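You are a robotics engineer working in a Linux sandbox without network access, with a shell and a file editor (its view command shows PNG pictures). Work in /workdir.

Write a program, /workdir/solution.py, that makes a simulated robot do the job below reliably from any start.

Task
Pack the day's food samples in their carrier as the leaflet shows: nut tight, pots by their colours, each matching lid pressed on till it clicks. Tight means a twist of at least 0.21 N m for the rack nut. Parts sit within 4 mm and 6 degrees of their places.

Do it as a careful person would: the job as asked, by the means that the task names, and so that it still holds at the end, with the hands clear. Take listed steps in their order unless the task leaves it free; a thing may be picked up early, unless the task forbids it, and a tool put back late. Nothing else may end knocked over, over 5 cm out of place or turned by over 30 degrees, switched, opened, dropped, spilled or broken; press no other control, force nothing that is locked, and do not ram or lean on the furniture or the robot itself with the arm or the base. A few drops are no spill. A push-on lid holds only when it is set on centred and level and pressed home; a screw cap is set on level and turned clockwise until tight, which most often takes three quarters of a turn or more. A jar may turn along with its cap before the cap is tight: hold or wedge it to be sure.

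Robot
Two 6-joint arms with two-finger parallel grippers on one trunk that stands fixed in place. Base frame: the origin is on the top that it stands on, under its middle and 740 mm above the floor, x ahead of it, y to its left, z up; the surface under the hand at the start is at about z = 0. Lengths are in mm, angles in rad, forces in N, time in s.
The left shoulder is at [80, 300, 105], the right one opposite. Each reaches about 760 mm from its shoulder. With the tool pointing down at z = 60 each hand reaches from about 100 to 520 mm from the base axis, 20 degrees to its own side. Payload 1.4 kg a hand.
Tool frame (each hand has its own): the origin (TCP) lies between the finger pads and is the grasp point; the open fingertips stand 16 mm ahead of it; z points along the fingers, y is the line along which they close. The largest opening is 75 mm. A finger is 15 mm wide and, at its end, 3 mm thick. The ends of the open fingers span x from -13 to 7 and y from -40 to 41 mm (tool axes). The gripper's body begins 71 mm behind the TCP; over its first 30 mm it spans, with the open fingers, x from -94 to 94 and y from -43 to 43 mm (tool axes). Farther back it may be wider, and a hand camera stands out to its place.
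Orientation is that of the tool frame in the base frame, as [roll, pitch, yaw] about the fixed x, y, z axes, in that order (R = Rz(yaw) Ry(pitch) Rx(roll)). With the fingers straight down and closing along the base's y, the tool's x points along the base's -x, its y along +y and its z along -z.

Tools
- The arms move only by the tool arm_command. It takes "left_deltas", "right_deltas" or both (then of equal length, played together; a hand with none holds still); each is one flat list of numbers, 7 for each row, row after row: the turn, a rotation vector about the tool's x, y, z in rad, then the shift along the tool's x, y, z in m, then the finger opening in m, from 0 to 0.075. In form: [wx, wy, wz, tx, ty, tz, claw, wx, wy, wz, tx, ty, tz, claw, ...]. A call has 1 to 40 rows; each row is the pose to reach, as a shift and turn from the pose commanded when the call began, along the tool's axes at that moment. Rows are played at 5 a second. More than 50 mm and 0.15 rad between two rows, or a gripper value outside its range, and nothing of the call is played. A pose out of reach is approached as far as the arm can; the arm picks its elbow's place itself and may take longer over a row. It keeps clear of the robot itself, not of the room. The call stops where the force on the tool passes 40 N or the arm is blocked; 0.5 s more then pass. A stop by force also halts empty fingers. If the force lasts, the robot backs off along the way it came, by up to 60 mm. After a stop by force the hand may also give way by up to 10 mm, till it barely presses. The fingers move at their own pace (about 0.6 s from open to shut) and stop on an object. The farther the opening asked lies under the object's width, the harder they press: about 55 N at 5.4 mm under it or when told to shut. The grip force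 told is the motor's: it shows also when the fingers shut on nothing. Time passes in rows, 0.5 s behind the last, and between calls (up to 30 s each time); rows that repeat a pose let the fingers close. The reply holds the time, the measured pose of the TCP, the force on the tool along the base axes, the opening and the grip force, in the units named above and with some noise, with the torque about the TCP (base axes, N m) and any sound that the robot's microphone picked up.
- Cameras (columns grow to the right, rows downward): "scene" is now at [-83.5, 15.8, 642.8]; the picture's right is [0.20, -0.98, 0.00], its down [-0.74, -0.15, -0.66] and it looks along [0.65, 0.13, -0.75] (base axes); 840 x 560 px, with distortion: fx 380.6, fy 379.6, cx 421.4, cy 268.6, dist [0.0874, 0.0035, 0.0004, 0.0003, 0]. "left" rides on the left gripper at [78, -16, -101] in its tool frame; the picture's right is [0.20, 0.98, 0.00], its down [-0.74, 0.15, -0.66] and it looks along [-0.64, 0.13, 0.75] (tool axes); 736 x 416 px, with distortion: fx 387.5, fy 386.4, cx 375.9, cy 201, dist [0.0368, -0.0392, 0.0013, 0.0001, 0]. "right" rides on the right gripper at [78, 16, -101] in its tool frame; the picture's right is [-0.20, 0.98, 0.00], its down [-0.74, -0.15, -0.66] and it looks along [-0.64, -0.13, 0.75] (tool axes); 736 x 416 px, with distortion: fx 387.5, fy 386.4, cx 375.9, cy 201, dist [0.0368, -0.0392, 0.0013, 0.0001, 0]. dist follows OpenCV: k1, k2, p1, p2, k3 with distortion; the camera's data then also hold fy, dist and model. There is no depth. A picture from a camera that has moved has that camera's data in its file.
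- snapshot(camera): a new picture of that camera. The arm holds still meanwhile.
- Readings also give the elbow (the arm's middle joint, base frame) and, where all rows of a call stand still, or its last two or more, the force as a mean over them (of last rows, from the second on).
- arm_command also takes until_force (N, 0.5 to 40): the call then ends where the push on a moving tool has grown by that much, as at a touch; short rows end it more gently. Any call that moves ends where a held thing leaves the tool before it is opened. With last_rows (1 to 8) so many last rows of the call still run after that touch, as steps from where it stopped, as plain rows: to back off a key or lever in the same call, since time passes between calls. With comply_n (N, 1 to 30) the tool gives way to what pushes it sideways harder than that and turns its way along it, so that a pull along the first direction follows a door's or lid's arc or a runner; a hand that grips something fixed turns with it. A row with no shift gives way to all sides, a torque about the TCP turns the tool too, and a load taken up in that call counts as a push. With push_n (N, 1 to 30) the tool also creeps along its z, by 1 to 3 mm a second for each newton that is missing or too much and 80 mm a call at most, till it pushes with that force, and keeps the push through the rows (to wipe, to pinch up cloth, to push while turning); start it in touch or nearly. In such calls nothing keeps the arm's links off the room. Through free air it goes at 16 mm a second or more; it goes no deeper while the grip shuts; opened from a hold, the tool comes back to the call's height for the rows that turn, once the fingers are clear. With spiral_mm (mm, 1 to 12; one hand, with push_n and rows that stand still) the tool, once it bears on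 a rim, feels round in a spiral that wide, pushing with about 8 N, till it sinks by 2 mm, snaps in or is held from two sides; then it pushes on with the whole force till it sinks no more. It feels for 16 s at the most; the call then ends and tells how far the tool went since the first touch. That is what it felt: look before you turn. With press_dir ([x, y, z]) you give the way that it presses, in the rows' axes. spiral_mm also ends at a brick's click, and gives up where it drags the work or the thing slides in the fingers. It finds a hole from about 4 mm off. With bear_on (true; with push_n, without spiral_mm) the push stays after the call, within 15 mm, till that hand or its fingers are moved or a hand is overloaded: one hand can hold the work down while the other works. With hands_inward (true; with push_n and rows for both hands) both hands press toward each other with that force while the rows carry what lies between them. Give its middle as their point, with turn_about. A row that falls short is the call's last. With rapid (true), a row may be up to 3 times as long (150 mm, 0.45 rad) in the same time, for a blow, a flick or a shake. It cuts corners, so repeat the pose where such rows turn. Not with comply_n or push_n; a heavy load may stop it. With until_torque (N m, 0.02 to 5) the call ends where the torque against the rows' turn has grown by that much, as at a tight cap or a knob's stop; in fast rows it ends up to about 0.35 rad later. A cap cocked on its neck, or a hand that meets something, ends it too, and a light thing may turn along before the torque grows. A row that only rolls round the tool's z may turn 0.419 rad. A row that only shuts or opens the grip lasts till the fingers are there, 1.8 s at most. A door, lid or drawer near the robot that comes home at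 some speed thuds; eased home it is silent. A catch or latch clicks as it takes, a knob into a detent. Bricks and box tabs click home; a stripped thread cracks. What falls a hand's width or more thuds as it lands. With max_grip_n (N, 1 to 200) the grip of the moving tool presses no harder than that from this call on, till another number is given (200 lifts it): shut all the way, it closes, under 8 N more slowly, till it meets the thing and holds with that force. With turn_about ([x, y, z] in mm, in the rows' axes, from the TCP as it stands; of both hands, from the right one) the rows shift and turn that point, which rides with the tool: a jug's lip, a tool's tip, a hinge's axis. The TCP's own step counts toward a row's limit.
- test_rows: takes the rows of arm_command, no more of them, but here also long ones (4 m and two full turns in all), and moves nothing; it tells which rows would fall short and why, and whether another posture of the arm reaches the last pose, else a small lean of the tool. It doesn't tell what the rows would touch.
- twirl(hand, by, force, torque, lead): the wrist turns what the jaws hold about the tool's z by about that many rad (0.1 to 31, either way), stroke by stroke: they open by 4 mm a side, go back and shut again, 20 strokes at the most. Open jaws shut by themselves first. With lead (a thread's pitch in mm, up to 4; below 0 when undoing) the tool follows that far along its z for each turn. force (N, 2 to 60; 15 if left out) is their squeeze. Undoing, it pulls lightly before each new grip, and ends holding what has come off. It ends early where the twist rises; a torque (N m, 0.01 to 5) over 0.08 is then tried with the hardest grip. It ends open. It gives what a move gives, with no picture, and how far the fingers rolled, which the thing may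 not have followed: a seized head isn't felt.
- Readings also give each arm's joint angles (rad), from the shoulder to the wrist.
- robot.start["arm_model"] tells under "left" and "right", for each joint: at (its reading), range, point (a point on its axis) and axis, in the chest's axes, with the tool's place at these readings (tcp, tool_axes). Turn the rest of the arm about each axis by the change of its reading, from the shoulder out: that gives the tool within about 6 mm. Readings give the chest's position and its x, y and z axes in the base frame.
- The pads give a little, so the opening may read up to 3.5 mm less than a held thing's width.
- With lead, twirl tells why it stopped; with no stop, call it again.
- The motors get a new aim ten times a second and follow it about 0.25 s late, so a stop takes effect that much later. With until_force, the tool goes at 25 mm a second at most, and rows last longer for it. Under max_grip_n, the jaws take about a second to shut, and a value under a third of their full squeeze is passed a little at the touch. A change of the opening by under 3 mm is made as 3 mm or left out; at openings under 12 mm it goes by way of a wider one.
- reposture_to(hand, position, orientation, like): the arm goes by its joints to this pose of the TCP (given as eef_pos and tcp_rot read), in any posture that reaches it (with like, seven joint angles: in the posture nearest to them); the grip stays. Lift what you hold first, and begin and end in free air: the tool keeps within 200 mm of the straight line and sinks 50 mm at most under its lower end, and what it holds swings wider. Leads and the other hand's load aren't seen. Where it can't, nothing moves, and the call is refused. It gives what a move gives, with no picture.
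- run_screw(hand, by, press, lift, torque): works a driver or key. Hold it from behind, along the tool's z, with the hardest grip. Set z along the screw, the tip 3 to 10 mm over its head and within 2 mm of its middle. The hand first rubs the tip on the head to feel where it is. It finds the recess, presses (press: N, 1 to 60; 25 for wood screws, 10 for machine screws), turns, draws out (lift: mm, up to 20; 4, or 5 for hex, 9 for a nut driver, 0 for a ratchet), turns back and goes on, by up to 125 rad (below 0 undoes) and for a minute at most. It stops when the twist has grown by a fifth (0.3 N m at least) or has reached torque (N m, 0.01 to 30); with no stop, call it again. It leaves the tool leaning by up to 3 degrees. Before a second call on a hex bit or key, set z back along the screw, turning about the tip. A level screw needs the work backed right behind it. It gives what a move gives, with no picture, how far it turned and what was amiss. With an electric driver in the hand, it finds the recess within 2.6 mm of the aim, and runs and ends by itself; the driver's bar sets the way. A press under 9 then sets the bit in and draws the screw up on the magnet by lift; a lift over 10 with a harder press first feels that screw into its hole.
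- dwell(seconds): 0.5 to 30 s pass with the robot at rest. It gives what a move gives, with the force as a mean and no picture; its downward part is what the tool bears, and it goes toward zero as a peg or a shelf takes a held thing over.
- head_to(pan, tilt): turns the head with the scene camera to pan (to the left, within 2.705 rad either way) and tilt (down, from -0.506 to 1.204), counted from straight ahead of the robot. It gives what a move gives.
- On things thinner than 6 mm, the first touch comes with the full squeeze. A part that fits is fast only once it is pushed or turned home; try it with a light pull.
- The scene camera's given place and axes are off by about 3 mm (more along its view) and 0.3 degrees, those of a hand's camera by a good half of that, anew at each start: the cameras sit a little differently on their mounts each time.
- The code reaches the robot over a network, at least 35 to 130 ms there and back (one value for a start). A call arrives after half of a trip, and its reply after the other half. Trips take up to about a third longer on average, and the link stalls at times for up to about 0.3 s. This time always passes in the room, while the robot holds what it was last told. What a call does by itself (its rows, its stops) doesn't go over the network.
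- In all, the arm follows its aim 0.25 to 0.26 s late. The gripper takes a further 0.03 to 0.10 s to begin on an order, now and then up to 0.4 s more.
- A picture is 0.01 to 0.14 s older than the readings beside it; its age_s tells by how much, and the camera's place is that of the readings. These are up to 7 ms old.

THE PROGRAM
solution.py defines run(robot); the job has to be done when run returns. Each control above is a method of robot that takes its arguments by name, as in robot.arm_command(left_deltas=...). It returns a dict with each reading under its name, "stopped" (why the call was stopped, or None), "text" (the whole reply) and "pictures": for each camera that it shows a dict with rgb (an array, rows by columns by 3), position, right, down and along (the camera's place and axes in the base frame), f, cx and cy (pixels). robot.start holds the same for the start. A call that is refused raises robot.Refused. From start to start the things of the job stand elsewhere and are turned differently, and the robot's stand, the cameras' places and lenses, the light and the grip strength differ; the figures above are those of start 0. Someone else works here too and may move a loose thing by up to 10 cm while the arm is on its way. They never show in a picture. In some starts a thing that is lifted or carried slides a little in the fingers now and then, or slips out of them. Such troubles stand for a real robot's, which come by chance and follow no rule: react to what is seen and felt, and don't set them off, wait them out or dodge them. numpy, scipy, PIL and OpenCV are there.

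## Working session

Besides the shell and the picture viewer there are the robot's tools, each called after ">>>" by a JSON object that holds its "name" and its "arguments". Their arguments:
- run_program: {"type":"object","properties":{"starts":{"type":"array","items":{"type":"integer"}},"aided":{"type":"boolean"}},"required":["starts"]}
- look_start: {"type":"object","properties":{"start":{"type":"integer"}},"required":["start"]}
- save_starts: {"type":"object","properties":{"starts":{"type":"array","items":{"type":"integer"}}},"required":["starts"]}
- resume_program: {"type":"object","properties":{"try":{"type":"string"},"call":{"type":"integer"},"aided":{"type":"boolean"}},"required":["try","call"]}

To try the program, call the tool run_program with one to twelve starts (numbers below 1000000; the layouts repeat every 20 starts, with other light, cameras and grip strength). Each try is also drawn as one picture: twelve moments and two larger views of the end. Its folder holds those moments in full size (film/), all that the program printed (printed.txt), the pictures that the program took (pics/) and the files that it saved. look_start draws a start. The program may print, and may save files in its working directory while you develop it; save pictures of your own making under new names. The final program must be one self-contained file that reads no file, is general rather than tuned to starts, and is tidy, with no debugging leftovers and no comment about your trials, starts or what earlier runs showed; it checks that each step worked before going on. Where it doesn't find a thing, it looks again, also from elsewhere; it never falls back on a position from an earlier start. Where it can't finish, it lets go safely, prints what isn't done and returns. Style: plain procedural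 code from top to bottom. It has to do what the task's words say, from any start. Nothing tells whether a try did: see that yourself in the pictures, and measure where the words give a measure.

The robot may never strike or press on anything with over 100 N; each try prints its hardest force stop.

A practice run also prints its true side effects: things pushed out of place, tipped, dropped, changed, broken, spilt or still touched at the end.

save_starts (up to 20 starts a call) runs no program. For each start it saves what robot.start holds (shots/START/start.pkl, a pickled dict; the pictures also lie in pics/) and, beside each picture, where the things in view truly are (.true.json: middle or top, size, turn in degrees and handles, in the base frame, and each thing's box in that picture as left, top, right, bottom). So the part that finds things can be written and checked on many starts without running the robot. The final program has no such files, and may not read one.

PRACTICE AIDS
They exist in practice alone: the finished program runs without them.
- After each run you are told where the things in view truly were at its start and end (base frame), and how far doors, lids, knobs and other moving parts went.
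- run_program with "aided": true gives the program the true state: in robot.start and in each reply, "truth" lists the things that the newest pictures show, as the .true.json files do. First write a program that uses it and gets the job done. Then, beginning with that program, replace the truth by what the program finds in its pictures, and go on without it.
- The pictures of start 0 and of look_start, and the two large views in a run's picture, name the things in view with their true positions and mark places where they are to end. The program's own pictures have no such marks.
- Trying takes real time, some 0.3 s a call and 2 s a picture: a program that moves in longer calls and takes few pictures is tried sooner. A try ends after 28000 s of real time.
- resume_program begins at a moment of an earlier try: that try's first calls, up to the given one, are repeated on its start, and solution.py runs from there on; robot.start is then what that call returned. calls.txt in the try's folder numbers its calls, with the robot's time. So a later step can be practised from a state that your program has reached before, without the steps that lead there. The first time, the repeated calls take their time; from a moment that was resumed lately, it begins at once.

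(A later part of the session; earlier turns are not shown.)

```bash
cd /workdir && cat src/g_find.py src/f_plan.py
```

```text
# ---------------------------------------------------------------------------------------- finding

def park(arm):
    """Swing an arm aside, out of the head's view and the other arm's way."""
    goal = ready_pose(arm, arm.side)
    if norm(where(arm)[:3, 3] - goal[:3, 3]) > 60:
        travel(arm, goal)


def hover(arm, point, turn):
    """Point a hand's camera at a point from a safe place, turned from the arm's direction as nearly as asked."""
    direction, distance = bearing(arm, point)
    backs, turns, drops = np.reshape(np.meshgrid(np.arange(10, 281, 30), np.arange(-7, 8) * .3, (0, 40)), (3, -1))
    headings = direction + turn + turns
    leans = np.maximum(backs - 100, 0) / 300 + max(distance - 400, 0) / 500
    places = (*point[:2], 170) - np.outer(drops, UP) - backs[:, None] * spoke(headings)
    goals, tips = within_reach(arm, tool_pose(places, headings, leans))
    depths = intrusion(terrain(arm, [arm.held]), goals, hand_points([arm.opening]))
    costs = np.max([depths.room + 10, depths.shoulder + 10, depths.posts, 20 - shoulder_room(arm, goals)], 0).clip(0)
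    sight = unit(apply(inv(goals @ arm.mount), [point])[:, 0])
    costs += 100 * np.maximum(np.abs(sight[:, 1]) - .28, 0) + 10 * tips
    costs += 5 * np.abs(turns) + np.abs(backs - 100) / 40 + drops / 10
    costs += np.maximum(180 - norm(places[:, :2] - arm.foot[:2, 3], axis=1), 0) / 8
    if costs.min() < 60:
        travel(arm, goals[costs.argmin()])


def look_at(arm, point, turn):
    hover(arm, point, turn)
    return look(arm.camera)


def take_stock(view, things):
    """Give up on those things that a picture shows not to be where they were taken to be, and look for them in it."""
    for thing in things:
        thing.found &= view.shows.get(thing.name) is not False
    for thing in things:
        if not thing.found:
            search_upright(view, thing)


def steady_look(camera, moved):
    """Look with a hand's camera while the head sees nothing move; else a move would be put down to the arm's errors."""
    while len(moved) < 5:
        view, moves = take_picture(camera), keep_track(world.scene)
        if not moves:
            return take_in(view)
        moved += moves
    raise Setback('the cameras disagree')


def survey():
    """Raise the hands, find all things from the head, and learn each arm's errors from a few views of them."""
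    for arm in world.arms:
        take_command(arm, joints_for(arm, inv(arm.foot) @ ready_pose(arm, 0.0)))
        drive(arm, [arm.command + (arm.side, 0, 0, 0, 0, 0)])
    for _ in range(2):
        view = look(world.scene)
        take_stock(view, world.things[:-1])
        if all(thing.found for thing in world.things[:-1]):
            break
    groups = ([world.rack, *world.packs], [*world.lids.values(), *world.pots.values(), world.nut], [world.carrier])
    places = [[where(thing)[:3, 3] for thing in group if thing.found] for group in groups]
    if not all(places):
        raise Setback('the parts are not in sight')
    middles = [np.mean(some, 0) for some in places]
    search_upright(view, world.tray, middles[1], 70)
    world.surroundings, moved = map_surroundings(), []
    for arm in world.arms:
        own = np.argmin([bearing(arm, middle)[1] for middle in middles[:2]])
        for number, turn in ((2, 0), (own, .6), (own, -.6), (2, .6), (2, -.6)):
            hover(arm, middles[number], turn)
            view = steady_look(arm.camera, moved)
            if number == own:
                take_stock(view, groups[own])
        park(arm)
    for thing in world.things[:-1]:
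        if not thing.found:
            find(thing)
    if not world.tray.found:
        search_upright(look(world.scene), world.tray, middles[1], 70)
    world.surroundings = map_surroundings()


def get_bearings(robot):
    """Set up and survey, from scratch again if that goes wrong."""
    for _ in range(3):
        set_up(robot)
        try:
            return survey()
        except Setback as setback:
            print(setback)
    raise Setback('the work place cannot be made out')


def look_closely(point, turn):
    arm = min(world.arms, key=lambda arm: bearing(arm, point)[1])
    park(other_arm(arm))
    return look_at(arm, point, turn)


def is_there(thing):
    """Whether a thing's place is known.  A new place is checked from close by; outside the work area it has to show."""
    answers = [look_closely(where(thing)[:3, 3], turn).shows[thing.name]
               for turn in (.5, -.5) if thing.found and not thing.sure]
    place = where(thing)[:2, 3]
    if answers and not thing.sure and (False in answers or world.surroundings[tuple(map_cells(place))] > 0):
        thing.not_at.append(place)
        thing.found = False
    return thing.found


def find(thing):
    """Look for a thing that has been lost: from the head, and then all over the table with the hands' cameras."""
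    for arm in world.arms:
        park(arm)
    last = where(thing)[:3, 3]
    if search_fallen(look(world.scene), thing, last) and is_there(thing):
        return
    points = [np.array([x, y, 0.0]) for x in (190, 380) for y in (-300, -100, 100, 300)]
    points = [last] * int(last[0] > 90) + sorted(points, key=lambda point: norm(point - last))
    for point, turn in itertools.product(points, (.4, -.4)):
        if search_fallen(look_closely(point, turn), thing, last) and is_there(thing):
            return
    thing.not_at, thing.T = [], pose(last)
    raise Setback(f'the {thing.name} is nowhere to be seen')


def lose(thing, why):
    """Give up on where a thing is, so that it is looked for anew."""
    attach(thing, None)
    thing.found = False
    raise Setback(why)


def is_missed(view, thing):
    """Whether a picture misses a thing at its place, going by the thing and by all that stands on it."""
    answers = [view.shows.get(other.name) for other in world.things if stands_on(other, thing)]
    return not view.shows[thing.name] and answers.count(False) > answers.count(True)


def keep_track(camera, needed=None):
    """Take a picture, find again the loose things that it misses, and return those that have moved.

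    It is a setback if the needed thing is gone.
    """
    places = [(thing, where(thing)[:3, 3]) for thing in world.things[:-1]
              if thing.found and (thing.parent is None or thing is needed)]
    view = look(camera)
    for thing, place in places:
        if is_missed(view, thing) and not search_upright(view, thing, place, 130, 2.5) and thing is needed:
            thing.not_at.append(place[:2])
            if not search_upright(look(world.scene), thing, place, 130, 2.5):
                lose(thing, f'the {thing.name} has gone')
    return [thing for thing, place in places if norm(where(thing)[:3, 3] - place) > 12]


def see_where_it_stays(arm, thing):
    """Find a thing again that has just been let go, from other sides if need be."""
    if look(arm.camera).shows[thing.name]:
        return
    for turn in (0, .7, -.7):
        loosen(thing, spread(3, 4))
        if look_at(arm, where(thing)[:3, 3], turn).shows[thing.name]:
            return
    lose(thing, f'the {thing.name} did not stay')


# --------------------------------------------------------------------------------------- planning

# How each kind is held.  tips: the fingertips' least height over its foot; pad: how far behind them it is gripped;
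# entry: how high over its seat it may first touch; give: how far it may be tipped there; sway: and on the way.
HOLDS = {
    'pack': Record(width=50.0, top=22, tips=8.5, pad=7.5, opening=68, squeeze=50, entry=40, give=8 * DEG, sway=30 * DEG),
    'rack': Record(width=21.8, top=41, tips=9.5, pad=14.5, opening=46, squeeze=60, entry=55, give=0, sway=20 * DEG),
    'nut': Record(width=26.9, top=14, tips=2.0, pad=6.0, opening=42, squeeze=40, entry=7, give=0, sway=30 * DEG),
    'pot': Record(width=45.5, top=66, tips=35.5, pad=14.5, opening=62, squeeze=25, entry=23, give=4 * DEG, sway=12 * DEG),
    'lid': Record(width=50.1, top=12, tips=1.5, pad=5.5, opening=64, squeeze=30, entry=7, give=0, sway=30 * DEG),
}
# The table as a map of heights: its corner, the size of a cell, and the margins kept round things, with the cost of each.
MAP_CORNER, MAP_CELL, MAP_SHAPE = np.array([-200, -760]), 2, (480, 760)
MARGINS, MARGIN_COSTS = (2, 5, 8, 12), np.array([10, 3, 1, .3])
GOOD_COST, HOPELESS_COST = 6, 45
# Points of the right hand that the robot keeps this far from that arm's shoulder.
BULGES = np.array([(75, 20, -77), (82, 13, -106), (20, 0, -45), (-2, 49, -45), (-2, -49, -45), (-78, 49, -52),
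                   (-78, -49, -52)])
SHOULDER_GAP = 61
# Farther from its foot than this, an arm is too soft to press well.
PRESSING_REACH = 500


def map_cells(points):
    return np.clip(np.rint((points[..., :2] - MAP_CORNER) / MAP_CELL), 0, np.subtract(MAP_SHAPE, 1)).astype(np.int32)


def paint(heights, corners, height):
    cv2.fillConvexPoly(heights, cv2.convexHull(np.ascontiguousarray(map_cells(corners)[:, ::-1])), float(height))


def height_map(some_bodies):
    heights = np.zeros(MAP_SHAPE, np.float32)
    parts = [apply(T, part.corners) for T, solids in some_bodies for part in solids]
    for corners in sorted(parts, key=lambda corners: corners[:, 2].max()):
        paint(heights, corners, corners[:, 2].max())
    return heights


def map_surroundings(skip=()):
    """Heights to keep above outside the job's own things: baskets beside them, the leaflet behind them."""
    corners = np.vstack([apply(T, part.corners) for T, solids in bodies(skip) for part in solids])
    outside = np.ones(MAP_SHAPE, np.uint8)
    paint(outside, np.vstack([corners] + [arm.foot[:3, 3] for arm in world.arms]), 0)
    beside = np.clip(4 * (MAP_CELL * cv2.distanceTransform(outside, cv2.DIST_L2, 3) - 12), 0, 105)
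    behind = 6 * (MAP_CORNER[0] + MAP_CELL * np.arange(MAP_SHAPE[0]) - corners[:, 0].max() - 15)
    return np.float32(np.maximum(beside, behind[:, None]))


def other_arm(arm):
    return world.right if arm is world.left else world.left


def terrain(arm, skip=()):
    """Maps of heights for a hand to keep above: things with each margin, surroundings, own shoulder, other posts."""
    things = height_map(bodies(skip))
    shoulder = height_map([(arm.foot, [drum(74, 0, 125), drum(56, 0, 165)])])
    posts = height_map([(np.eye(4), [drum(55, 0, 700)]), (other_arm(arm).foot, [drum(110, 0, 450)])])
    disks = [cv2.getStructuringElement(cv2.MORPH_ELLIPSE, (2 * round(margin / MAP_CELL) + 1,) * 2) for margin in MARGINS]
    maps = [cv2.dilate(things, disk) + .3 * margin for disk, margin in zip(disks, MARGINS)]
    return np.dstack(maps + [world.surroundings, shoulder, posts])


def hand_points(openings, thing=None, T=None):
    """Points all over the hand at each of the openings, and over a thing that it holds at T, in the tool's frame."""
    finger = np.vstack([FINGER_SKIN + (0, opening / 2, 0) for opening in openings])
    load = [apply(T, skin(SOLIDS[thing.kind]))] if thing else []
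    return np.vstack([finger, finger * (1, -1, 1), HAND_SKIN[HAND_SKIN[:, 2] > -136]] + load)


def intrusion(maps, poses, points):
    """How far points, at each of several poses, reach down into each map."""
    points = apply(poses, points)
    cells = map_cells(points)
    depths = (maps[cells[..., 0], cells[..., 1]] - np.float32(points[..., 2:])).max(1)
    return Record(things=depths[:, :-3], around=depths[:, -3], room=depths[:, :-2].max(1), shoulder=depths[:, -2],
                  posts=depths[:, -1])


def shoulder_room(arm, poses):
    """How much nearer to the arm's own shoulder the robot would let the hand come at each pose."""
    links = chain(arm, np.nan_to_num(readings_for(arm, poses)))
    gaps = apply(links[6], BULGES * (1, -arm.side, 1)) - links[1][:, None, :3, 3]
    return np.hypot(norm(gaps[..., :2], axis=-1), np.maximum(gaps[..., 2], 0)).min(1) - SHOULDER_GAP


def arc(arm, start, goal, tuck):
    """Tool poses from start to goal round the arm's foot, drawn in by tuck, turning the way that the wrist can."""
    (a0, r0), (a1, r1) = bearing(arm, start[:3, 3]), bearing(arm, goal[:3, 3])
    turn = a1 - a0 + wrap(heading_of(goal) - a1) - wrap(heading_of(start) - a0)
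    rest = twist_of(inv(start) @ pose(turn=-turn * UP) @ goal)[3:]
    count = (abs(a1 - a0) * max(r0, r1) + abs(r1 - r0) + 2 * abs(tuck)) / 20 + (abs(turn) + norm(rest)) / .15
    share = np.linspace(0, 1, int(count) + 2)
    eased = (1 - np.cos(np.pi * share)) / 2
    reach = np.maximum(r0 + share * (r1 - r0) - tuck * np.sin(np.pi * share), min(r0, r1, 200))
    poses = pose(turn=np.outer(eased * turn, UP)) @ pose_of((0, 0, 0), start[:3, :3]) @ pose(turn=np.outer(eased, rest))
    poses[:, :3, 3] = arm.foot[:3, 3] + reach[:, None] * spoke(a0 + eased * (a1 - a0))
    poses[:, 2, 3] = start[2, 3] + share * (goal[2, 3] - start[2, 3])
    return poses


def route(arm, start, goal, points, maps):
    """The tool's way from start to goal: straight up, across above all that is near, straight down."""
    ways = []
    for tuck in (0, 45, 90, -60):
        across = level = arc(arm, start, goal, tuck)
        for _ in range(3):
            depths = intrusion(maps, across, points)
            heights = across[:, 2, 3] + np.maximum(depths.room + 14, 0)
            heights = np.minimum(np.maximum.accumulate(np.r_[heights[1:], 0]).clip(heights[0]),
                                 np.maximum.accumulate(np.r_[0, heights[:-1]][::-1])[::-1].clip(heights[-1]))
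            across, tips = within_reach(arm, raised(level, heights - level[:, 2, 3]))
        up, down = (np.arange(0, height - end[2, 3], 12) for height, end in ((heights[0], start), (heights[-1], goal)))
        poses = np.concatenate([raised(start, up[1:]), across, raised(goal, down[::-1])])
        cost = 3 * tips.max() + heights.max() / 100 + abs(tuck) / 200 + np.sum(depths.posts > 0)
        cost += np.sum(depths.shoulder > 0) / 3 + np.sum(shoulder_room(arm, across) < 8)
        ways.append(Record(poses=poses, tip=tips.max(), cost=cost))
    return min(ways, key=lambda way: way.cost)


def travel(arm, goal):
    """Take the hand, and what it holds, to a pose or as near to it as the joints allow."""
    points = hand_points([max(arm.opening, arm.width)], arm.held, arm.held and arm.held.T)
    goal = within_reach(arm, goal[None])[0][0]
    drive(arm, joint_path(arm, route(arm, where(arm), goal, points, terrain(arm, [arm.held])).poses))
    if not arm.tracked:
        take_command(arm, arm.command)


def grasps(thing):
    """The ways to hold a thing, as poses of the tool in its frame, each with its cost; the best come first.

    Low things may also be taken near their top, for where the tray's rim leaves no room beside them.
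    """
    hold = HOLDS[thing.kind]
    shifts = np.arange(-54, 55, 6) if thing.kind == 'pack' else [0]
    headings = np.arange(0, 180, 15) * DEG if thing.kind == 'rack' else [0]
    lifts = (0, 6) if hold.tips < 6 else [0]
    ways = []
    for lean, shift, heading, lift in itertools.product(np.arange(-30, 41, 5) * DEG, shifts, headings, lifts):
        tips, pad = hold.tips + lift + 5.4 * abs(np.sin(lean)), hold.pad - lift / 2
        grasp = tool_pose((shift, 0, tips + pad * np.cos(lean)), heading, lean) @ pose((0, 0, pad - 16.5))
        cost = 3 * abs(lean) + abs(shift) / 60 + max(abs(shift) - 36, 0) / 8
        ways.append((grasp, cost + lift / 4 + max(6.5 - hold.top + tips, 0) ** 2 / 2))
    return sorted(ways, key=lambda way: way[1])


def seat_on(parent, T):
    """A place for a thing: the pose T on another thing, or in the room."""
    return Record(parent=parent, T=T)


def place_of(seat):
    return where(seat.parent) @ seat.T


def on_pot(seat):
    return seat.parent is not None and seat.parent.kind == 'pot'


def turned(thing, place, grasp):
    """The tool's poses that hold a thing at a place, turned every way in which the thing is the same."""
    return place @ pose(turn=np.outer(np.arange(0, 2 * np.pi - .01, SYMMETRY.get(thing.kind, 15 * DEG)), UP)) @ grasp


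def tool_for(thing, place, grasp, heading):
    """The one of those poses that comes nearest to a heading."""
    turn = heading - heading_of(place @ grasp)
    if thing.kind in SYMMETRY:
        turn -= wrap(turn, SYMMETRY[thing.kind])
    return place @ pose(turn=turn * UP) @ grasp


def pose_costs(arm, poses, clear, give, points, maps):
    """How poorly each tool pose suits the joints and the room, from the height clear down; failures tell, too."""
    tips = [within_reach(arm, raised(poses, height))[1] for height in (0, clear, clear + RUN_UP)]
    q = np.nan_to_num(readings_for(arm, raised(poses, clear)))
    costs = np.where(tips[1] > give, np.inf, 30 * tips[0] + 15 * tips[1] + 8 * tips[2])
    costs += 6 * np.clip(.2 - slack(arm, q), 0, .2) + .3 * np.abs(q[:, 5]) + 3 * np.maximum(.3 - q[:, 2], 0)
    costs += max(bearing(arm, poses[0, :3, 3])[1] - 440, 0) / 60 + np.maximum(14 - shoulder_room(arm, poses), 0) ** 3 / 100
    costs += 15 * np.abs(poses[:, 2, 1])
    for failed in world.failures:
        costs += 3 * np.exp(-np.sum((twist_of(inv(failed) @ poses) / spread(20, 20)) ** 2, 1))
    some = np.isfinite(costs)
    depths = intrusion(maps, poses[some], points)
    costs[some] += (depths.things > 0) @ MARGIN_COSTS
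    costs[some] += (3, .06, 1) @ np.maximum([depths.things[:, 0], depths.around, depths.posts], 0)
    return costs


def choose_plan(thing, seat):
    """The best arm, grasp and headings to take a thing to a seat; None if there is none."""
    hold, plans = HOLDS[thing.kind], []
    maps = {arm.name: terrain(arm, [thing]) for arm in world.arms}
    for (grasp, cost), arm, opening in itertools.product(grasps(thing), world.arms, (hold.opening, hold.width + 7)):
        cost += .25 * (hold.opening - opening)
        if on_pot(seat):
            cost += max(bearing(arm, place_of(seat)[:3, 3])[1] - PRESSING_REACH, 0) / 6
        limit = min([plan.cost + 1 for plan in plans] + [HOPELESS_COST]) - cost
        if limit < 0 or bearing(arm, where(thing)[:3, 3])[1] > 620:
            continue
        points = hand_points(np.arange(opening, hold.width, -6))
        picks, puts = turned(thing, where(thing), grasp), turned(thing, place_of(seat), grasp)
        pick_costs = pose_costs(arm, picks, hold.top - hold.tips + 6, 12 * DEG, points, maps[arm.name])
        if pick_costs.min() > limit:
            continue
        put_costs = pose_costs(arm, puts, hold.entry + 5, hold.give, points, maps[arm.name])
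        for pick, put in itertools.product(np.argsort(pick_costs)[:2], np.argsort(put_costs)[:2]):
            if pick_costs[pick] + put_costs[put] < limit:
                plans.append(Record(thing=thing, arm=arm, grasp=grasp, opening=opening, seat=seat, pick=picks[pick],
                                    put=puts[put], cost=cost + pick_costs[pick] + put_costs[put]))
    for plan in sorted(plans, key=lambda plan: plan.cost)[:20]:
        points = hand_points([hold.width], thing, inv(plan.grasp))
        plan.way = route(plan.arm, plan.pick, raised(plan.put, hold.entry + 5), points, maps[plan.arm.name])
        if plan.way.tip <= hold.sway:
            return plan
    return None
```

```bash
cd /workdir && cat src/c_filter.py src/d_vision.py
```

```text
# ------------------------------------------------------------------------------------- kinematics

JOINT_AXES = np.array([(0, 0, 1), (0, 1, 0), (0, 1, 0), (0, 1, 0), (1, 0, 0), (0, 0, 1)], float)
# How far each joint trails its command through friction.
LAGS = np.array([6.5, 17, 14, 12, 13, 13]) * 1e-3
# How hard each joint pulls toward its command, in N m a rad.
STIFFNESS = np.array([80, 80, 80, 10, 10, 10])
LINK_MASSES = np.array([0, .7, 1.2, .9, .4, .8, .3])


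def chain(arm, q):
    """The poses of the six joints and of the tool, in the frame of the arm's foot, for one set of angles or many."""
    turns = np.insert(JOINT_AXES * np.asarray(q)[..., None], 6, 0, axis=-2)
    return np.array(list(itertools.accumulate(np.moveaxis(pose(arm.links, turns), -3, 0), np.matmul)))


def joints_for(arm, T):
    """The joint angles that put the tool at T (in the frame of the arm's foot); NaN if out of reach."""
    upper, fore, wrist = arm.links[2:5, 2]
    R = T[..., :3, :3]
    x, y, z = np.moveaxis(T[..., :3, 3] - R @ arm.links[6], -1, 0)
    swing = np.arctan2(y, x)
    cos, sin = np.cos(swing)[..., None], np.sin(swing)[..., None]
    ahead, across = cos * R[..., 0, :] + sin * R[..., 1, :], cos * R[..., 1, :] - sin * R[..., 0, :]
    pitch = np.arctan2(ahead[..., 2], R[..., 2, 2]) % (2 * np.pi)
    out = np.hypot(x, y) - arm.links[1, 0] - wrist * np.sin(pitch)
    high = z - arm.links[1, 2] - wrist * np.cos(pitch)
    bend = (out ** 2 + high ** 2 - upper ** 2 - fore ** 2) / (2 * upper * fore)
    elbow = np.arccos(np.where(np.abs(bend) < 1, bend, np.nan))
    shoulder = np.arctan2(out, high) - np.arctan2(fore * np.sin(elbow), upper + fore * np.cos(elbow))
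    return np.stack([swing, shoulder, elbow, pitch - shoulder - elbow, -np.arcsin(across[..., 2]),
                     np.arctan2(across[..., 0], across[..., 1])], -1)


def joint_twists(links):
    """How each joint moves what it carries, as twists in the frame that the links are given in."""
    axes = np.einsum('jab,jb->ja', links[:6, :3, :3], JOINT_AXES)
    return np.vstack([np.cross(links[:6, :3, 3], axes).T, axes.T])


def weight_torques(arm, q, masses):
    """The torques (N m) on the joints from masses (kg) at the joints and at the tool."""
    links = chain(arm, q)
    places, axes = links[:, :3, 3], joint_twists(links)[3:].T
    moments = np.cross(places[None] - places[:6, None], -9.8e-3 * UP) * masses[:, None]
    return np.einsum('jmk,jk,jm->j', moments, axes, np.triu(np.ones((6, 7))))


def error_terms(arm, q, play):
    """How the true joint angles differ from those read: by an offset, play in the gears, bending and drift."""
    return np.hstack([np.eye(6), np.diag(play), np.diag(weight_torques(arm, q, LINK_MASSES)), np.eye(6)])


# ----------------------------------------------------------------------------------------- filter

DRIFT = 1.2e-3


def add_unknowns(sigmas):
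    first = len(world.cov)
    world.cov = block_diag(world.cov, np.diag(np.square(sigmas)))
    return slice(first, len(world.cov))


def spread(mm, degrees):
    """Standard deviations of a twist; each part is one number, or three for x, y and z."""
    return np.r_[np.broadcast_to(mm, 3), np.broadcast_to(degrees, 3) * DEG]


def add_frame(kind, parent, T, sigmas, **more):
    """A frame whose pose on its parent is unknown by a twist of the given spread."""
    frame = Record(kind=kind, parent=parent, T=T, columns=add_unknowns(sigmas), **more)
    world.frames.append(frame)
    return frame


def locate(frame):
    """A frame's pose in the room, and the twist by which each unknown moves it."""
    if frame is None:
        return np.eye(4), np.zeros((6, len(world.cov)))
    T, slopes = locate(frame.parent)
    if frame.kind == 'hand':
        terms = error_terms(frame, frame.q, frame.play)
        links = T @ chain(frame, frame.q + terms @ frame.errors)
        slopes[:, frame.columns] += joint_twists(links) @ terms
        return links[6], slopes
    T = T @ frame.T
    slopes[:, frame.columns] += adjoint(T)
    return T, slopes


def where(frame):
    return locate(frame)[0]


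def relate(frame, viewer):
    """A frame's pose in another, and the twist in its own axes by which each unknown moves it there."""
    (T, slopes), (V, viewer_slopes) = locate(frame), locate(viewer)
    return inv(V) @ T, adjoint(inv(T)) @ (slopes - viewer_slopes)


def correct(frame, viewer, T, information, pull=np.zeros(6)):
    """Take in a measured pose T of a frame in another, with the information and the rest of pull about T."""
    taken = np.zeros(len(world.cov))
    for _ in range(3):
        now, H = relate(frame, viewer)
        gain = world.cov @ H.T @ inv(np.eye(6) + information @ H @ world.cov @ H.T)
        total = gain @ (pull + information @ (H @ taken - twist_of(inv(T) @ now)))
        for other in world.frames:
            other.T = other.T @ nudge((total - taken)[other.columns])
        for arm in world.arms:
            arm.errors += (total - taken)[arm.columns]
        taken = total
    cov = world.cov - gain @ information @ H @ world.cov
    world.cov = (cov + cov.T) / 2


def assume(frame, parent, T, sigmas):
    """Take in that a frame is at T on another, within the given spread."""
    correct(frame, parent, T, np.diag(1 / np.square(sigmas)))


def loosen(frame, sigmas):
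    """Allow that a frame has moved by about this much."""
    world.cov[frame.columns, frame.columns] += np.diag(np.square(sigmas))


def attach(thing, parent):
    """From now on the thing moves with this parent: a hand, another thing, or None for the room."""
    thing.T, H = relate(thing, parent)
    change = np.eye(len(world.cov))
    change[thing.columns] = H
    world.cov = change @ world.cov @ change.T
    thing.parent = parent


def stands_on(frame, other):
    """Whether a frame is the other one or moves with it."""
    return frame is other or frame is not None and stands_on(frame.parent, other)


def note_joints(arm, q):
    """Take in new joint readings; the farther the arm has gone, the more of its drift is new."""
    kept = np.exp(-norm(q - arm.q) / .6 - np.abs(q - arm.q) / .3)
    drift = slice(arm.columns.stop - 6, arm.columns.stop)
    arm.errors[-6:] *= kept
    world.cov[drift] *= kept[:, None]
    world.cov[:, drift] *= kept
    world.cov[drift, drift] += np.diag(DRIFT ** 2 * (1 - kept ** 2))
    arm.q = q


def read_pose(reply, name):
    return pose(reply[name + '_eef_pos'], Rotation.from_euler('xyz', reply[name + '_tcp_rot']).as_rotvec())


def camera_pose(picture):
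    return pose_of(picture['position'], np.transpose([picture['right'], picture['down'], picture['along']]))


def add_arm(start, name):
    """An arm's record: its build from the robot's own model, its unknown errors and its camera."""
    model = {key: np.array(value, float) for key, value in start['arm_model'][name].items()}
    used = np.ptp(model['range'], axis=1) > 0
    points, axes = model['point'][used] + start['chest position'], model['axis'][used]
    tool = pose_of(model['tcp'] + start['chest position'], model['tool_axes'].T)
    wrist = points[5] + axes[5] * ((points[4] - points[5]) @ axes[5])
    foot = pose(points[0] * (1, 1, 0))
    links = np.array([(0, 0, 0), (norm((points[1] - points[0])[:2]), 0, points[1, 2]),
                      UP * norm(points[2] - points[1]), UP * norm(points[3] - points[2]),
                      UP * norm(wrist - points[3]), (0, 0, 0), -apply(inv(tool), [wrist])[0]])
    arm = Record(kind='hand', name=name, foot=foot, links=links, errors=np.zeros(24), play=np.zeros(6),
                 parent=add_frame('foot', None, foot, spread((5, 5, 3), (.8, .8, 2))), held=None,
                 width=start[name + '_width'], opening=75.0, side=np.sign(foot[1, 3]))
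    arm.columns = add_unknowns(np.r_[np.full(6, 3 * DEG), np.full(6, 1.5e-3), np.full(6, 1.5e-3), np.full(6, DRIFT)])
    arm.errors[6:12] = -1.5e-3
    home = joints_for(arm, inv(foot) @ tool)
    signs = np.sign(np.sum(joint_twists(chain(arm, home))[3:].T * axes, 1))
    arm.limits = np.sort(home[:, None] + signs[:, None] * (model['range'][used] - model['at'][used, None]), 1)
    arm.q = joints_for(arm, inv(foot) @ read_pose(start, name))
    arm.command = arm.q.copy()
    arm.mount = inv(read_pose(start, name)) @ camera_pose(start['pictures'][name])
    arm.camera = add_frame('camera', arm, arm.mount, spread((1.5, 1.5, 2), .2), name=name)
    arm.fingers = add_frame('fingers', arm, np.eye(4), np.zeros(6), name='fingers', colour=None)
    arm.trim, arm.tracked = np.array([0, -6e-3, -2e-3, 0, 0, 0]), False
    arm.solids = [drum(46, -20, length + 30) for length in links[2:5, 2]]
    return arm


def add_thing(kind, name, colour=None):
    thing = add_frame(kind, None, np.eye(4), np.zeros(6), name=name, colour=colour, found=False, sure=False,
                      not_at=[], clicked=False, tight=False, twists=[])
    world.things.append(thing)
    return thing


def set_up(robot):
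    vars(world).clear()
    vars(world).update(robot=robot, cov=np.zeros((0, 0)), frames=[], things=[], vacated=[], failures=[], snaps=0,
                       random=np.random.default_rng(0))
    world.left, world.right = world.arms = [add_arm(robot.start, name) for name in ('left', 'right')]
    world.head = add_frame('head', None, camera_pose(robot.start['pictures']['scene']), np.zeros(6))
    world.scene = add_frame('camera', world.head, np.eye(4), spread((2.5, 2.5, 4), .3), name='scene')
    world.carrier, world.rack = add_thing('carrier', 'carrier'), add_thing('rack', 'rack')
    world.packs = [add_thing('pack', f'cold pack {number}') for number in (1, 2)]
    world.lids = {colour: add_thing('lid', f'{colour} lid', colour) for colour in CORNERS}
    world.pots = {colour: add_thing('pot', f'{colour} pot', colour) for colour in CORNERS}
    world.nut, world.tray = add_thing('nut', 'nut'), add_thing('tray', 'pot tray')


# ----------------------------------------------------------------------------------------- seeing

# How much of its outline and colours a thing has to show to count as found at a new place.
CLEAR_MERIT = {'tray': .85, 'carrier': .6, 'pack': .6, 'rack': .6, 'nut': .6, 'pot': .52, 'lid': .72}


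def bodies(skip=()):
    """All that is known to take up room, as pairs of a pose and the solids in its frame."""
    return [(where(thing), SOLIDS[thing.kind]) for thing in world.things
            if thing.found and not any(thing is other for other in skip)]


def arm_bodies(arm):
    links = where(arm.parent) @ chain(arm, arm.q + error_terms(arm, arm.q, arm.play) @ arm.errors)
    fingers = [links[6] @ np.diag([1, side, 1, 1]) @ pose((0, arm.width / 2, 0)) for side in (-1, 1)]
    return ([(T, FINGER_SOLIDS) for T in fingers] + [(links[6], HAND_SOLIDS)]
            + [(T, [part]) for T, part in zip(links[1:4], arm.solids)])


def hidden(points, eye, blockers, margin):
    """Which points lie behind one of the bodies, as seen from eye."""
    behind = np.zeros(len(points), bool)
    for T, solids in blockers:
        local = np.c_[np.vstack([points, eye]), np.ones(len(points) + 1)] @ inv(T).T
        for part in solids:
            outside = local @ part.planes.T - margin
            here, there = outside[:-1], outside[-1]
            if there.max() > 0:
                fall = here - there
                crossing = here / np.where(np.abs(fall) < 1e-9, 1e-9, fall)
                enters = np.where(fall >= 0, crossing, 0).max(1)
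                behind |= np.maximum(enters, 0) < np.where(fall < 0, crossing, 1).min(1)
    return behind


def develop(camera, picture):
    """A picture made ready for matching."""
    image = cv2.GaussianBlur(np.float32(picture['rgb']), (0, 0), .7)
    soft = cv2.GaussianBlur(image, (0, 0), 1)
    chroma = soft @ np.exp(2j * np.pi * np.arange(3) / 3) / (soft.mean(2) + 8)
    tints = [(np.abs(chroma) > .13) & (np.abs(wrap(np.angle(chroma) - hue)) < (.65 if name == 'food' else .4))
             for name, hue in HUES.items()] + [image.max(2) < .4 * np.percentile(image.max(2), 85)]
    slopes = np.stack([cv2.Sobel(image, -1, *order, scale=1 / 8) for order in ((1, 0), (0, 1))], -1)
    return Record(camera=camera, lens=picture, image=image, tints=np.dstack(tints), slopes=slopes, maps={},
                  arms=[body for arm in world.arms for body in arm_bodies(arm)])


def project(view, points):
    """Pixels of points given in the camera's frame; those behind the camera land far outside."""
    lens = view.lens
    depth = np.maximum(points[..., 2], 1)
    x, y = points[..., 0] / depth, points[..., 1] / depth
    k1, k2, p1, p2, k3 = lens.get('dist', np.zeros(5))
    r = np.minimum(x * x + y * y, 2.5)
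    gain = 1 + r * (k1 + r * (k2 + r * k3))
    return np.stack([lens['cx'] + lens['f'] * (x * gain + 2 * p1 * x * y + p2 * (r + 2 * x * x)),
                     lens['cy'] + lens.get('fy', lens['f']) * (y * gain + p1 * (r + 2 * y * y) + 2 * p2 * x * y)], -1)


def project_edges(view, T, edges):
    """Pixels and outward normals of an outline, for one pose in the camera's frame or for many."""
    pixels = project(view, apply(T, edges[:, :3]))
    along = unit(project(view, apply(T, edges[:, :3] + .3 * edges[:, 3:6])) - pixels)
    return pixels, np.stack([along[..., 1], -along[..., 0]], -1)


def pixel_slopes(view, T, points):
    """How the pixels of points move with a twist of their frame."""
    small = np.diag(spread(.1, .05))
    moved = project(view, apply(T @ nudge(small), points)) - project(view, apply(T, points))
    return np.moveaxis(moved, 0, -1) / np.diag(small)


def look_up(picture, pixels):
    column = np.clip(pixels[..., 0] + .5, 0, picture.shape[1] - 1).astype(int)
    return picture[np.clip(pixels[..., 1] + .5, 0, picture.shape[0] - 1).astype(int), column]


def in_sight(view, thing, T, points):
    """Which points of a thing at T in the camera's frame show in the picture."""
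    eye = where(view.camera)
    local = apply(T, points)
    pixels = project(view, local)
    seen = (local[:, 2] > 20) & np.all((pixels > 4) & (pixels < np.subtract(view.image.shape[1::-1], 5)), 1)
    if thing.kind in SOLIDS:
        for blockers, margin in ((view.arms, 1.5), (bodies([thing]), 1), ([(eye @ T, SOLIDS[thing.kind])], -1.2)):
            seen[seen] = ~hidden(apply(eye, local[seen]), eye[:3, 3], blockers, margin)
    return seen


def visible_outline(view, thing, T):
    """The edges of a thing that should show, and their share of all that face the camera."""
    edges = outline(thing, inv(T)[:3, 3])
    seen = in_sight(view, thing, T, edges[:, :3])
    return edges[seen], seen.mean()


def edge_map(view, step, blur):
    """Strength and direction of one kind of colour step in each pixel, as complex numbers, spread out."""
    if (step, blur) not in view.maps:
        if (step, 0) not in view.maps:
            slope = view.slopes[..., 0] + 1j * view.slopes[..., 1]
            if STEP_NAMES[step] == 'any':
                sharp = (slope ** 2).sum(2) / ((np.abs(slope) ** 2).sum(2) + 50)
            else:
                slope = -slope @ STEP_WEIGHTS[step]
                sharp = slope / np.sqrt(np.abs(slope) ** 2 + 25)
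            sharp[[0, -1]] = sharp[:, [0, -1]] = 0
            view.maps[step, 0] = np.float32(np.dstack([sharp.real, sharp.imag]))
        view.maps[step, blur] = cv2.GaussianBlur(view.maps[step, 0], (0, 0), blur).view(np.complex64)[..., 0]
    return view.maps[step, blur]


def edge_scores(view, poses, edges, blur):
    """How well an outline lies on the picture's edges at each of many poses, to within about blur pixels."""
    pixels, normals = project_edges(view, poses, edges)
    facing = normals[..., 0] - 1j * normals[..., 1]
    blur = 2 ** (round(2 * np.log2(np.clip(blur, .7, 16))) / 2)
    total = np.zeros(len(poses))
    for step in np.unique(edges[:, 9]).astype(int):
        some = edges[:, 9] == step
        power = 2 if STEP_NAMES[step] == 'any' else 1
        total += (look_up(edge_map(view, step, blur), pixels[:, some]) * facing[:, some] ** power).real.sum(1)
    return total / len(edges)


def tint_matches(view, T, points, tints):
    return look_up(view.tints, project(view, apply(T, points)))[..., np.arange(len(tints)), tints]


def nearest_edges(view, pixels, normals, steps, reach):
    """For each pixel, how far along its normal the best edge within reach lies, and whether there is one."""
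    offsets = np.arange(-reach - 1, reach + 1.1, .5)
    along = normals[:, None, ::-1] * (1, -1)
    line_pixels = pixels[:, None] + offsets[:, None] * normals[:, None]
    profile = np.mean([cv2.remap(view.image, np.float32(line_pixels + side * along), None, cv2.INTER_LINEAR,
                                 borderMode=cv2.BORDER_REPLICATE) for side in (-1, 0, 1)], 0)
    change = profile[:, :-2] - profile[:, 2:]
    weights = STEP_WEIGHTS[steps.astype(int)]
    strength = np.where(weights.any(1)[:, None], np.einsum('nsk,nk->ns', change, weights), norm(change, axis=2))
    before, here, after, offsets = strength[:, :-2], strength[:, 1:-1], strength[:, 2:], offsets[2:-2]
    merit = np.sqrt(np.maximum(here, 0)) * np.exp(-(offsets / reach) ** 2)
    merit *= (here >= before) & (here > after) & (here > 4)
    best = np.arange(len(pixels)), merit.argmax(1)
    shift = .25 * (before - after)[best] / np.minimum((before - 2 * here + after)[best], -1e-6)
    return offsets[best[1]] + np.clip(shift, -.5, .5), merit[best] > 0


def rough_scores(view, poses, edges, spots, blur):
    """How well a thing's outline and colours agree with the picture at each of many poses."""
    scores = blur * edge_scores(view, poses, edges[::len(edges) // 90 + 1], blur)
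    return scores + .5 * tint_matches(view, poses, *spots).mean(1) if len(spots[1]) else scores


def pixel_scatter(view, T, points, cov):
    slopes = pixel_slopes(view, T, points)
    return np.sqrt(np.einsum('nak,kl,nal->', slopes, cov, slopes) / len(points) / 2)


def visible_patches(view, thing, T):
    points, tints = patches(thing, inv(T)[:3, 3])
    seen = in_sight(view, thing, T, points)
    return points[seen], tints[seen]


def rough_twist(view, thing, T, edges, cov):
    """The twist within cov that lays an outline best on the picture, by ever narrower random draws."""
    scatter = pixel_scatter(view, T, edges[:, :3], cov)
    values, vectors = np.linalg.eigh(cov)
    root = vectors * np.sqrt(np.maximum(values, 0))
    best, size, spots = np.zeros((1, 6)), 1.2, visible_patches(view, thing, T)
    while size * scatter > 1.5:
        count = int(np.clip(8 * (size * scatter) ** 2, 300, 6000))
        draws = np.vstack([best, best[np.arange(count) % len(best)] + size * world.random.normal(size=(count, 6))])
        scores = rough_scores(view, T @ nudge(draws @ root.T), edges, spots, np.clip(size * scatter / 5, 1, 8))
        best = draws[np.argsort(-scores * np.exp(-np.sum(draws ** 2, 1) / 120))[:10]]
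        size *= .4
    return root @ best[0]


def match(view, thing, T, cov):
    """Fit a thing's outline to a picture, near the pose T in the camera's frame; None if too little shows."""
    edges, share = visible_outline(view, thing, T)
    if len(edges) < 14:
        return None
    twist = rough_twist(view, thing, T, edges, cov)
    for turn, reach in enumerate((4, 3, 3, 2, 2, 2)):
        at = T @ nudge(twist)
        if turn % 3 == 0:
            edges, share = visible_outline(view, thing, at)
        if len(edges) < 14:
            return None
        pixels, normals = project_edges(view, at, edges)
        misses, exists = nearest_edges(view, pixels, normals, edges[:, 9], reach)
        slopes = np.einsum('na,nak->nk', normals, pixel_slopes(view, at, edges[:, :3]))
        weights = exists / (1 + (misses / (.3 * reach)) ** 2) ** (1 if reach > 2 else 2)
        weights *= 4 * min(1, 16 / max(weights.sum(), 1))
        information, pull = (slopes.T * weights) @ slopes, (slopes.T * weights) @ misses
        twist = np.linalg.solve(np.eye(6) + cov @ information, cov @ (pull + information @ twist))
    points, tints = visible_patches(view, thing, at)
    right = tint_matches(view, at, points, tints)
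    coloured = min([right[tints == tint].mean() for tint in set(tints) if np.sum(tints == tint) > 2] + [.5])
    merit = np.mean(exists & (np.abs(misses) < .9)) * (.5 + coloured)
    return Record(T=at, twist=twist, information=information, pull=pull, share=share, merit=merit)


def settled(thing, poses, heights):
    """Upright poses, raised and tilted to where a thing would come to rest on a map of heights."""
    foot = skin(SOLIDS[thing.kind])
    foot = foot[foot[:, 2] < .1]
    cells = map_cells(apply(poses, foot))
    ground = np.maximum(heights[cells[..., 0], cells[..., 1]], 2) - poses[:, 2, 3:]
    slopes = np.zeros((len(poses), 3))
    for step in np.geomspace(.2, .01, 24):
        slopes += step * unit(foot[(ground - slopes @ foot.T).argmax(1)])
    steepness = norm(slopes, axis=1, keepdims=True)
    rest = pose(np.outer((ground - slopes @ foot.T).max(1), UP), unit(np.cross(slopes, UP)) * np.arctan(steepness))
    return (poses @ rest)[steepness[:, 0] < .9]


def likely_poses(view, thing, middle, radius, fallen=False):
    """The few poses in the room, within radius of a point, where a picture most suggests a thing.

    They are upright at its usual height; or, if it has fallen, at rest on whatever lies there.
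    """
    eye = where(view.camera)
    pitch = 7 if thing.kind in SYMMETRY else 3
    places = np.mgrid[90:600:pitch, -500:500:pitch, 0:1].reshape(3, -1).T + UP * REST_HEIGHT[thing.kind]
    places = places[norm(places[:, :2] - middle[:2], axis=1) < radius]
    pixels = project(view, apply(inv(eye), places))
    places = places[np.all((pixels > 0) & (pixels < view.image.shape[1::-1]), 1)]
    if not len(places):
        return []
    sight = eye[:3, 3] - places
    if thing.kind in SYMMETRY:
        yaws = np.arange(0, SYMMETRY[thing.kind], (2 if thing.kind == 'tray' else 6) * DEG)[:, None]
        local_eye = np.array([1, 1, 5e3])
    else:
        yaws = [np.arctan2(sight[:, 1], sight[:, 0])]
        local_eye = np.array([np.median(norm(sight[:, :2], axis=1)), 0, sight[0, 2]])
    edges, spots = outline(thing, local_eye), patches(thing, local_eye)
    blur = max(1, .45 * pitch * view.lens['f'] / np.median(norm(sight, axis=1)))
    poses, scores = [], []
    for yaw in yaws:
        some = pose(places, yaw[:, None] * UP)
        if fallen:
            some = settled(thing, some, height_map(bodies([thing])))
        if len(spots[1]):
            some = some[tint_matches(view, inv(eye) @ some, *spots).mean(1) > .3]
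        poses.append(some)
        scores.append(rough_scores(view, inv(eye) @ some, edges, spots, blur))
    poses = np.concatenate(poses)[np.argsort(-np.concatenate(scores))[:4000]]
    for other in world.things:
        beside = not fallen and other.parent is None and 'tray' not in (thing.kind, other.kind)
        if other.found and other is not thing and (beside or other.kind == thing.kind):
            apart = norm(poses[:, :2, 3] - where(other)[:2, 3], axis=1)
            poses = poses[apart > .75 * (HALF_WIDTH[thing.kind] + HALF_WIDTH[other.kind])]
    for place in thing.not_at:
        poses = poses[norm(poses[:, :2, 3] - place, axis=1) > 12]
    best = []
    while len(poses) and len(best) < 6:
        best.append(poses[0])
        poses = poses[norm(poses[:, :2, 3] - poses[0, :2, 3], axis=1) > 14]
    return best


def search(view, thing, guesses, lift):
    """Try guesses at the pose of a thing, whose height may be off by about lift; take it in if it shows clearly."""
    attach(thing, None)
    cov, last, fits = np.diag(spread((3, 3, 1 + lift), (.5 + .7 * lift, .5 + .7 * lift, 3)) ** 2), thing.T, []
    for T in guesses:
        thing.T = T  # what stands on it goes along, and hides the right parts of it
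        fit = match(view, thing, inv(where(view.camera)) @ T, cov)
        if (fit and fit.share > .45 and fit.merit > CLEAR_MERIT[thing.kind]
                and (thing.kind != 'pot' or band_shows(inv(fit.T)[:3, 3]))):
            fits.append((fit, T))
    thing.T = last
    if fits:
        fit, thing.T = max(fits, key=lambda pair: pair[0].merit * pair[0].share ** .3)
        thing.sure &= thing.found and norm((thing.T - last)[:3, 3]) < 12
        thing.found = True
        world.cov[thing.columns] = world.cov[:, thing.columns] = 0
        loosen(thing, spread((20, 20, lift), (.7 * lift, .7 * lift, 10)))
        correct(thing, view.camera, fit.T, fit.information, fit.pull)
    return bool(fits)


def search_upright(view, thing, middle=(0, 0), radius=1e3, lift=.5):
    return search(view, thing, likely_poses(view, thing, middle, radius), lift)


def search_fallen(view, thing, point):
    """Look for a thing that may have fallen at a point, or may stand anywhere else."""
    guesses = likely_poses(view, thing, point, 130, fallen=True) + likely_poses(view, thing, point, 1e3)
    return search(view, thing, guesses, 7)


def agrees(thing, fit):
    return fit is not None and fit.share > .2 and fit.merit > (.5 if thing.kind in ('pot', 'nut') else .6)


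def leeway(thing):
    """The covariance of how far a thing may have got unseen: little in the carrier; in a hand it may also swing."""
    if stands_on(thing.parent, world.carrier):
        return np.diag(spread(1.5, 1.5) ** 2)
    swing = adjoint(inv(thing.T))[:, 4] * 8 * DEG * (thing.parent is not None)
    return np.diag(spread((5, 5, 3), (3, 3, 4)) ** 2) + np.outer(swing, swing)


def follow(view, thing):
    """Correct the filter from how a thing shows near its known place: True, False if it isn't there, None if hidden."""
    T, H = relate(thing, view.camera)
    cov = H @ world.cov @ H.T
    edges, share = visible_outline(view, thing, T)
    if share < .25 or len(edges) < 14:
        return None
    if thing.kind not in ('carrier', 'fingers') and pixel_scatter(view, T, edges[:, :3], cov) > 20:
        return None
    fit = match(view, thing, T, cov + np.diag(spread(.4, .2) ** 2))
    if (not agrees(thing, fit) or fit.merit < .75) and thing.kind != 'fingers':
        wider = match(view, thing, T, cov + leeway(thing))
        if agrees(thing, wider) and (fit is None or wider.merit > fit.merit + .08):
            fit = wider
    if not agrees(thing, fit):
        return False
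    if view.camera is world.scene and norm(fit.twist[:3]) < 6:
        return True  # the head's pictures repeat their errors, so they count only where something has changed
    surprise = fit.twist @ np.linalg.solve(np.eye(6) + fit.information @ cov, fit.information @ fit.twist)
    if surprise > 30 and thing.kind != 'fingers':
        world.cov[thing.columns, thing.columns] += np.outer(fit.twist, fit.twist) + np.diag(spread(.3, .1) ** 2)
    correct(thing, view.camera, fit.T, fit.information, fit.pull)
    return True


def take_picture(camera):
    return develop(camera, world.robot.snapshot(camera=camera.name)['pictures'][camera.name])


def take_in(view):
    """Correct the filter from all known things in a picture; view.shows tells which were there."""
    hand = view.camera.parent
    if hand.kind == 'hand' and hand.held is None and hand.width > 70:
        follow(view, hand.fingers)
    view.shows = {}
    for thing in world.things:
        if thing.found:
            view.shows[thing.name] = follow(view, thing)
            thing.sure |= hand.kind == 'hand' and bool(view.shows[thing.name])
            view.arms = [body for arm in world.arms for body in arm_bodies(arm)]
    return view


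def look(camera):
    return take_in(take_picture(camera))
```

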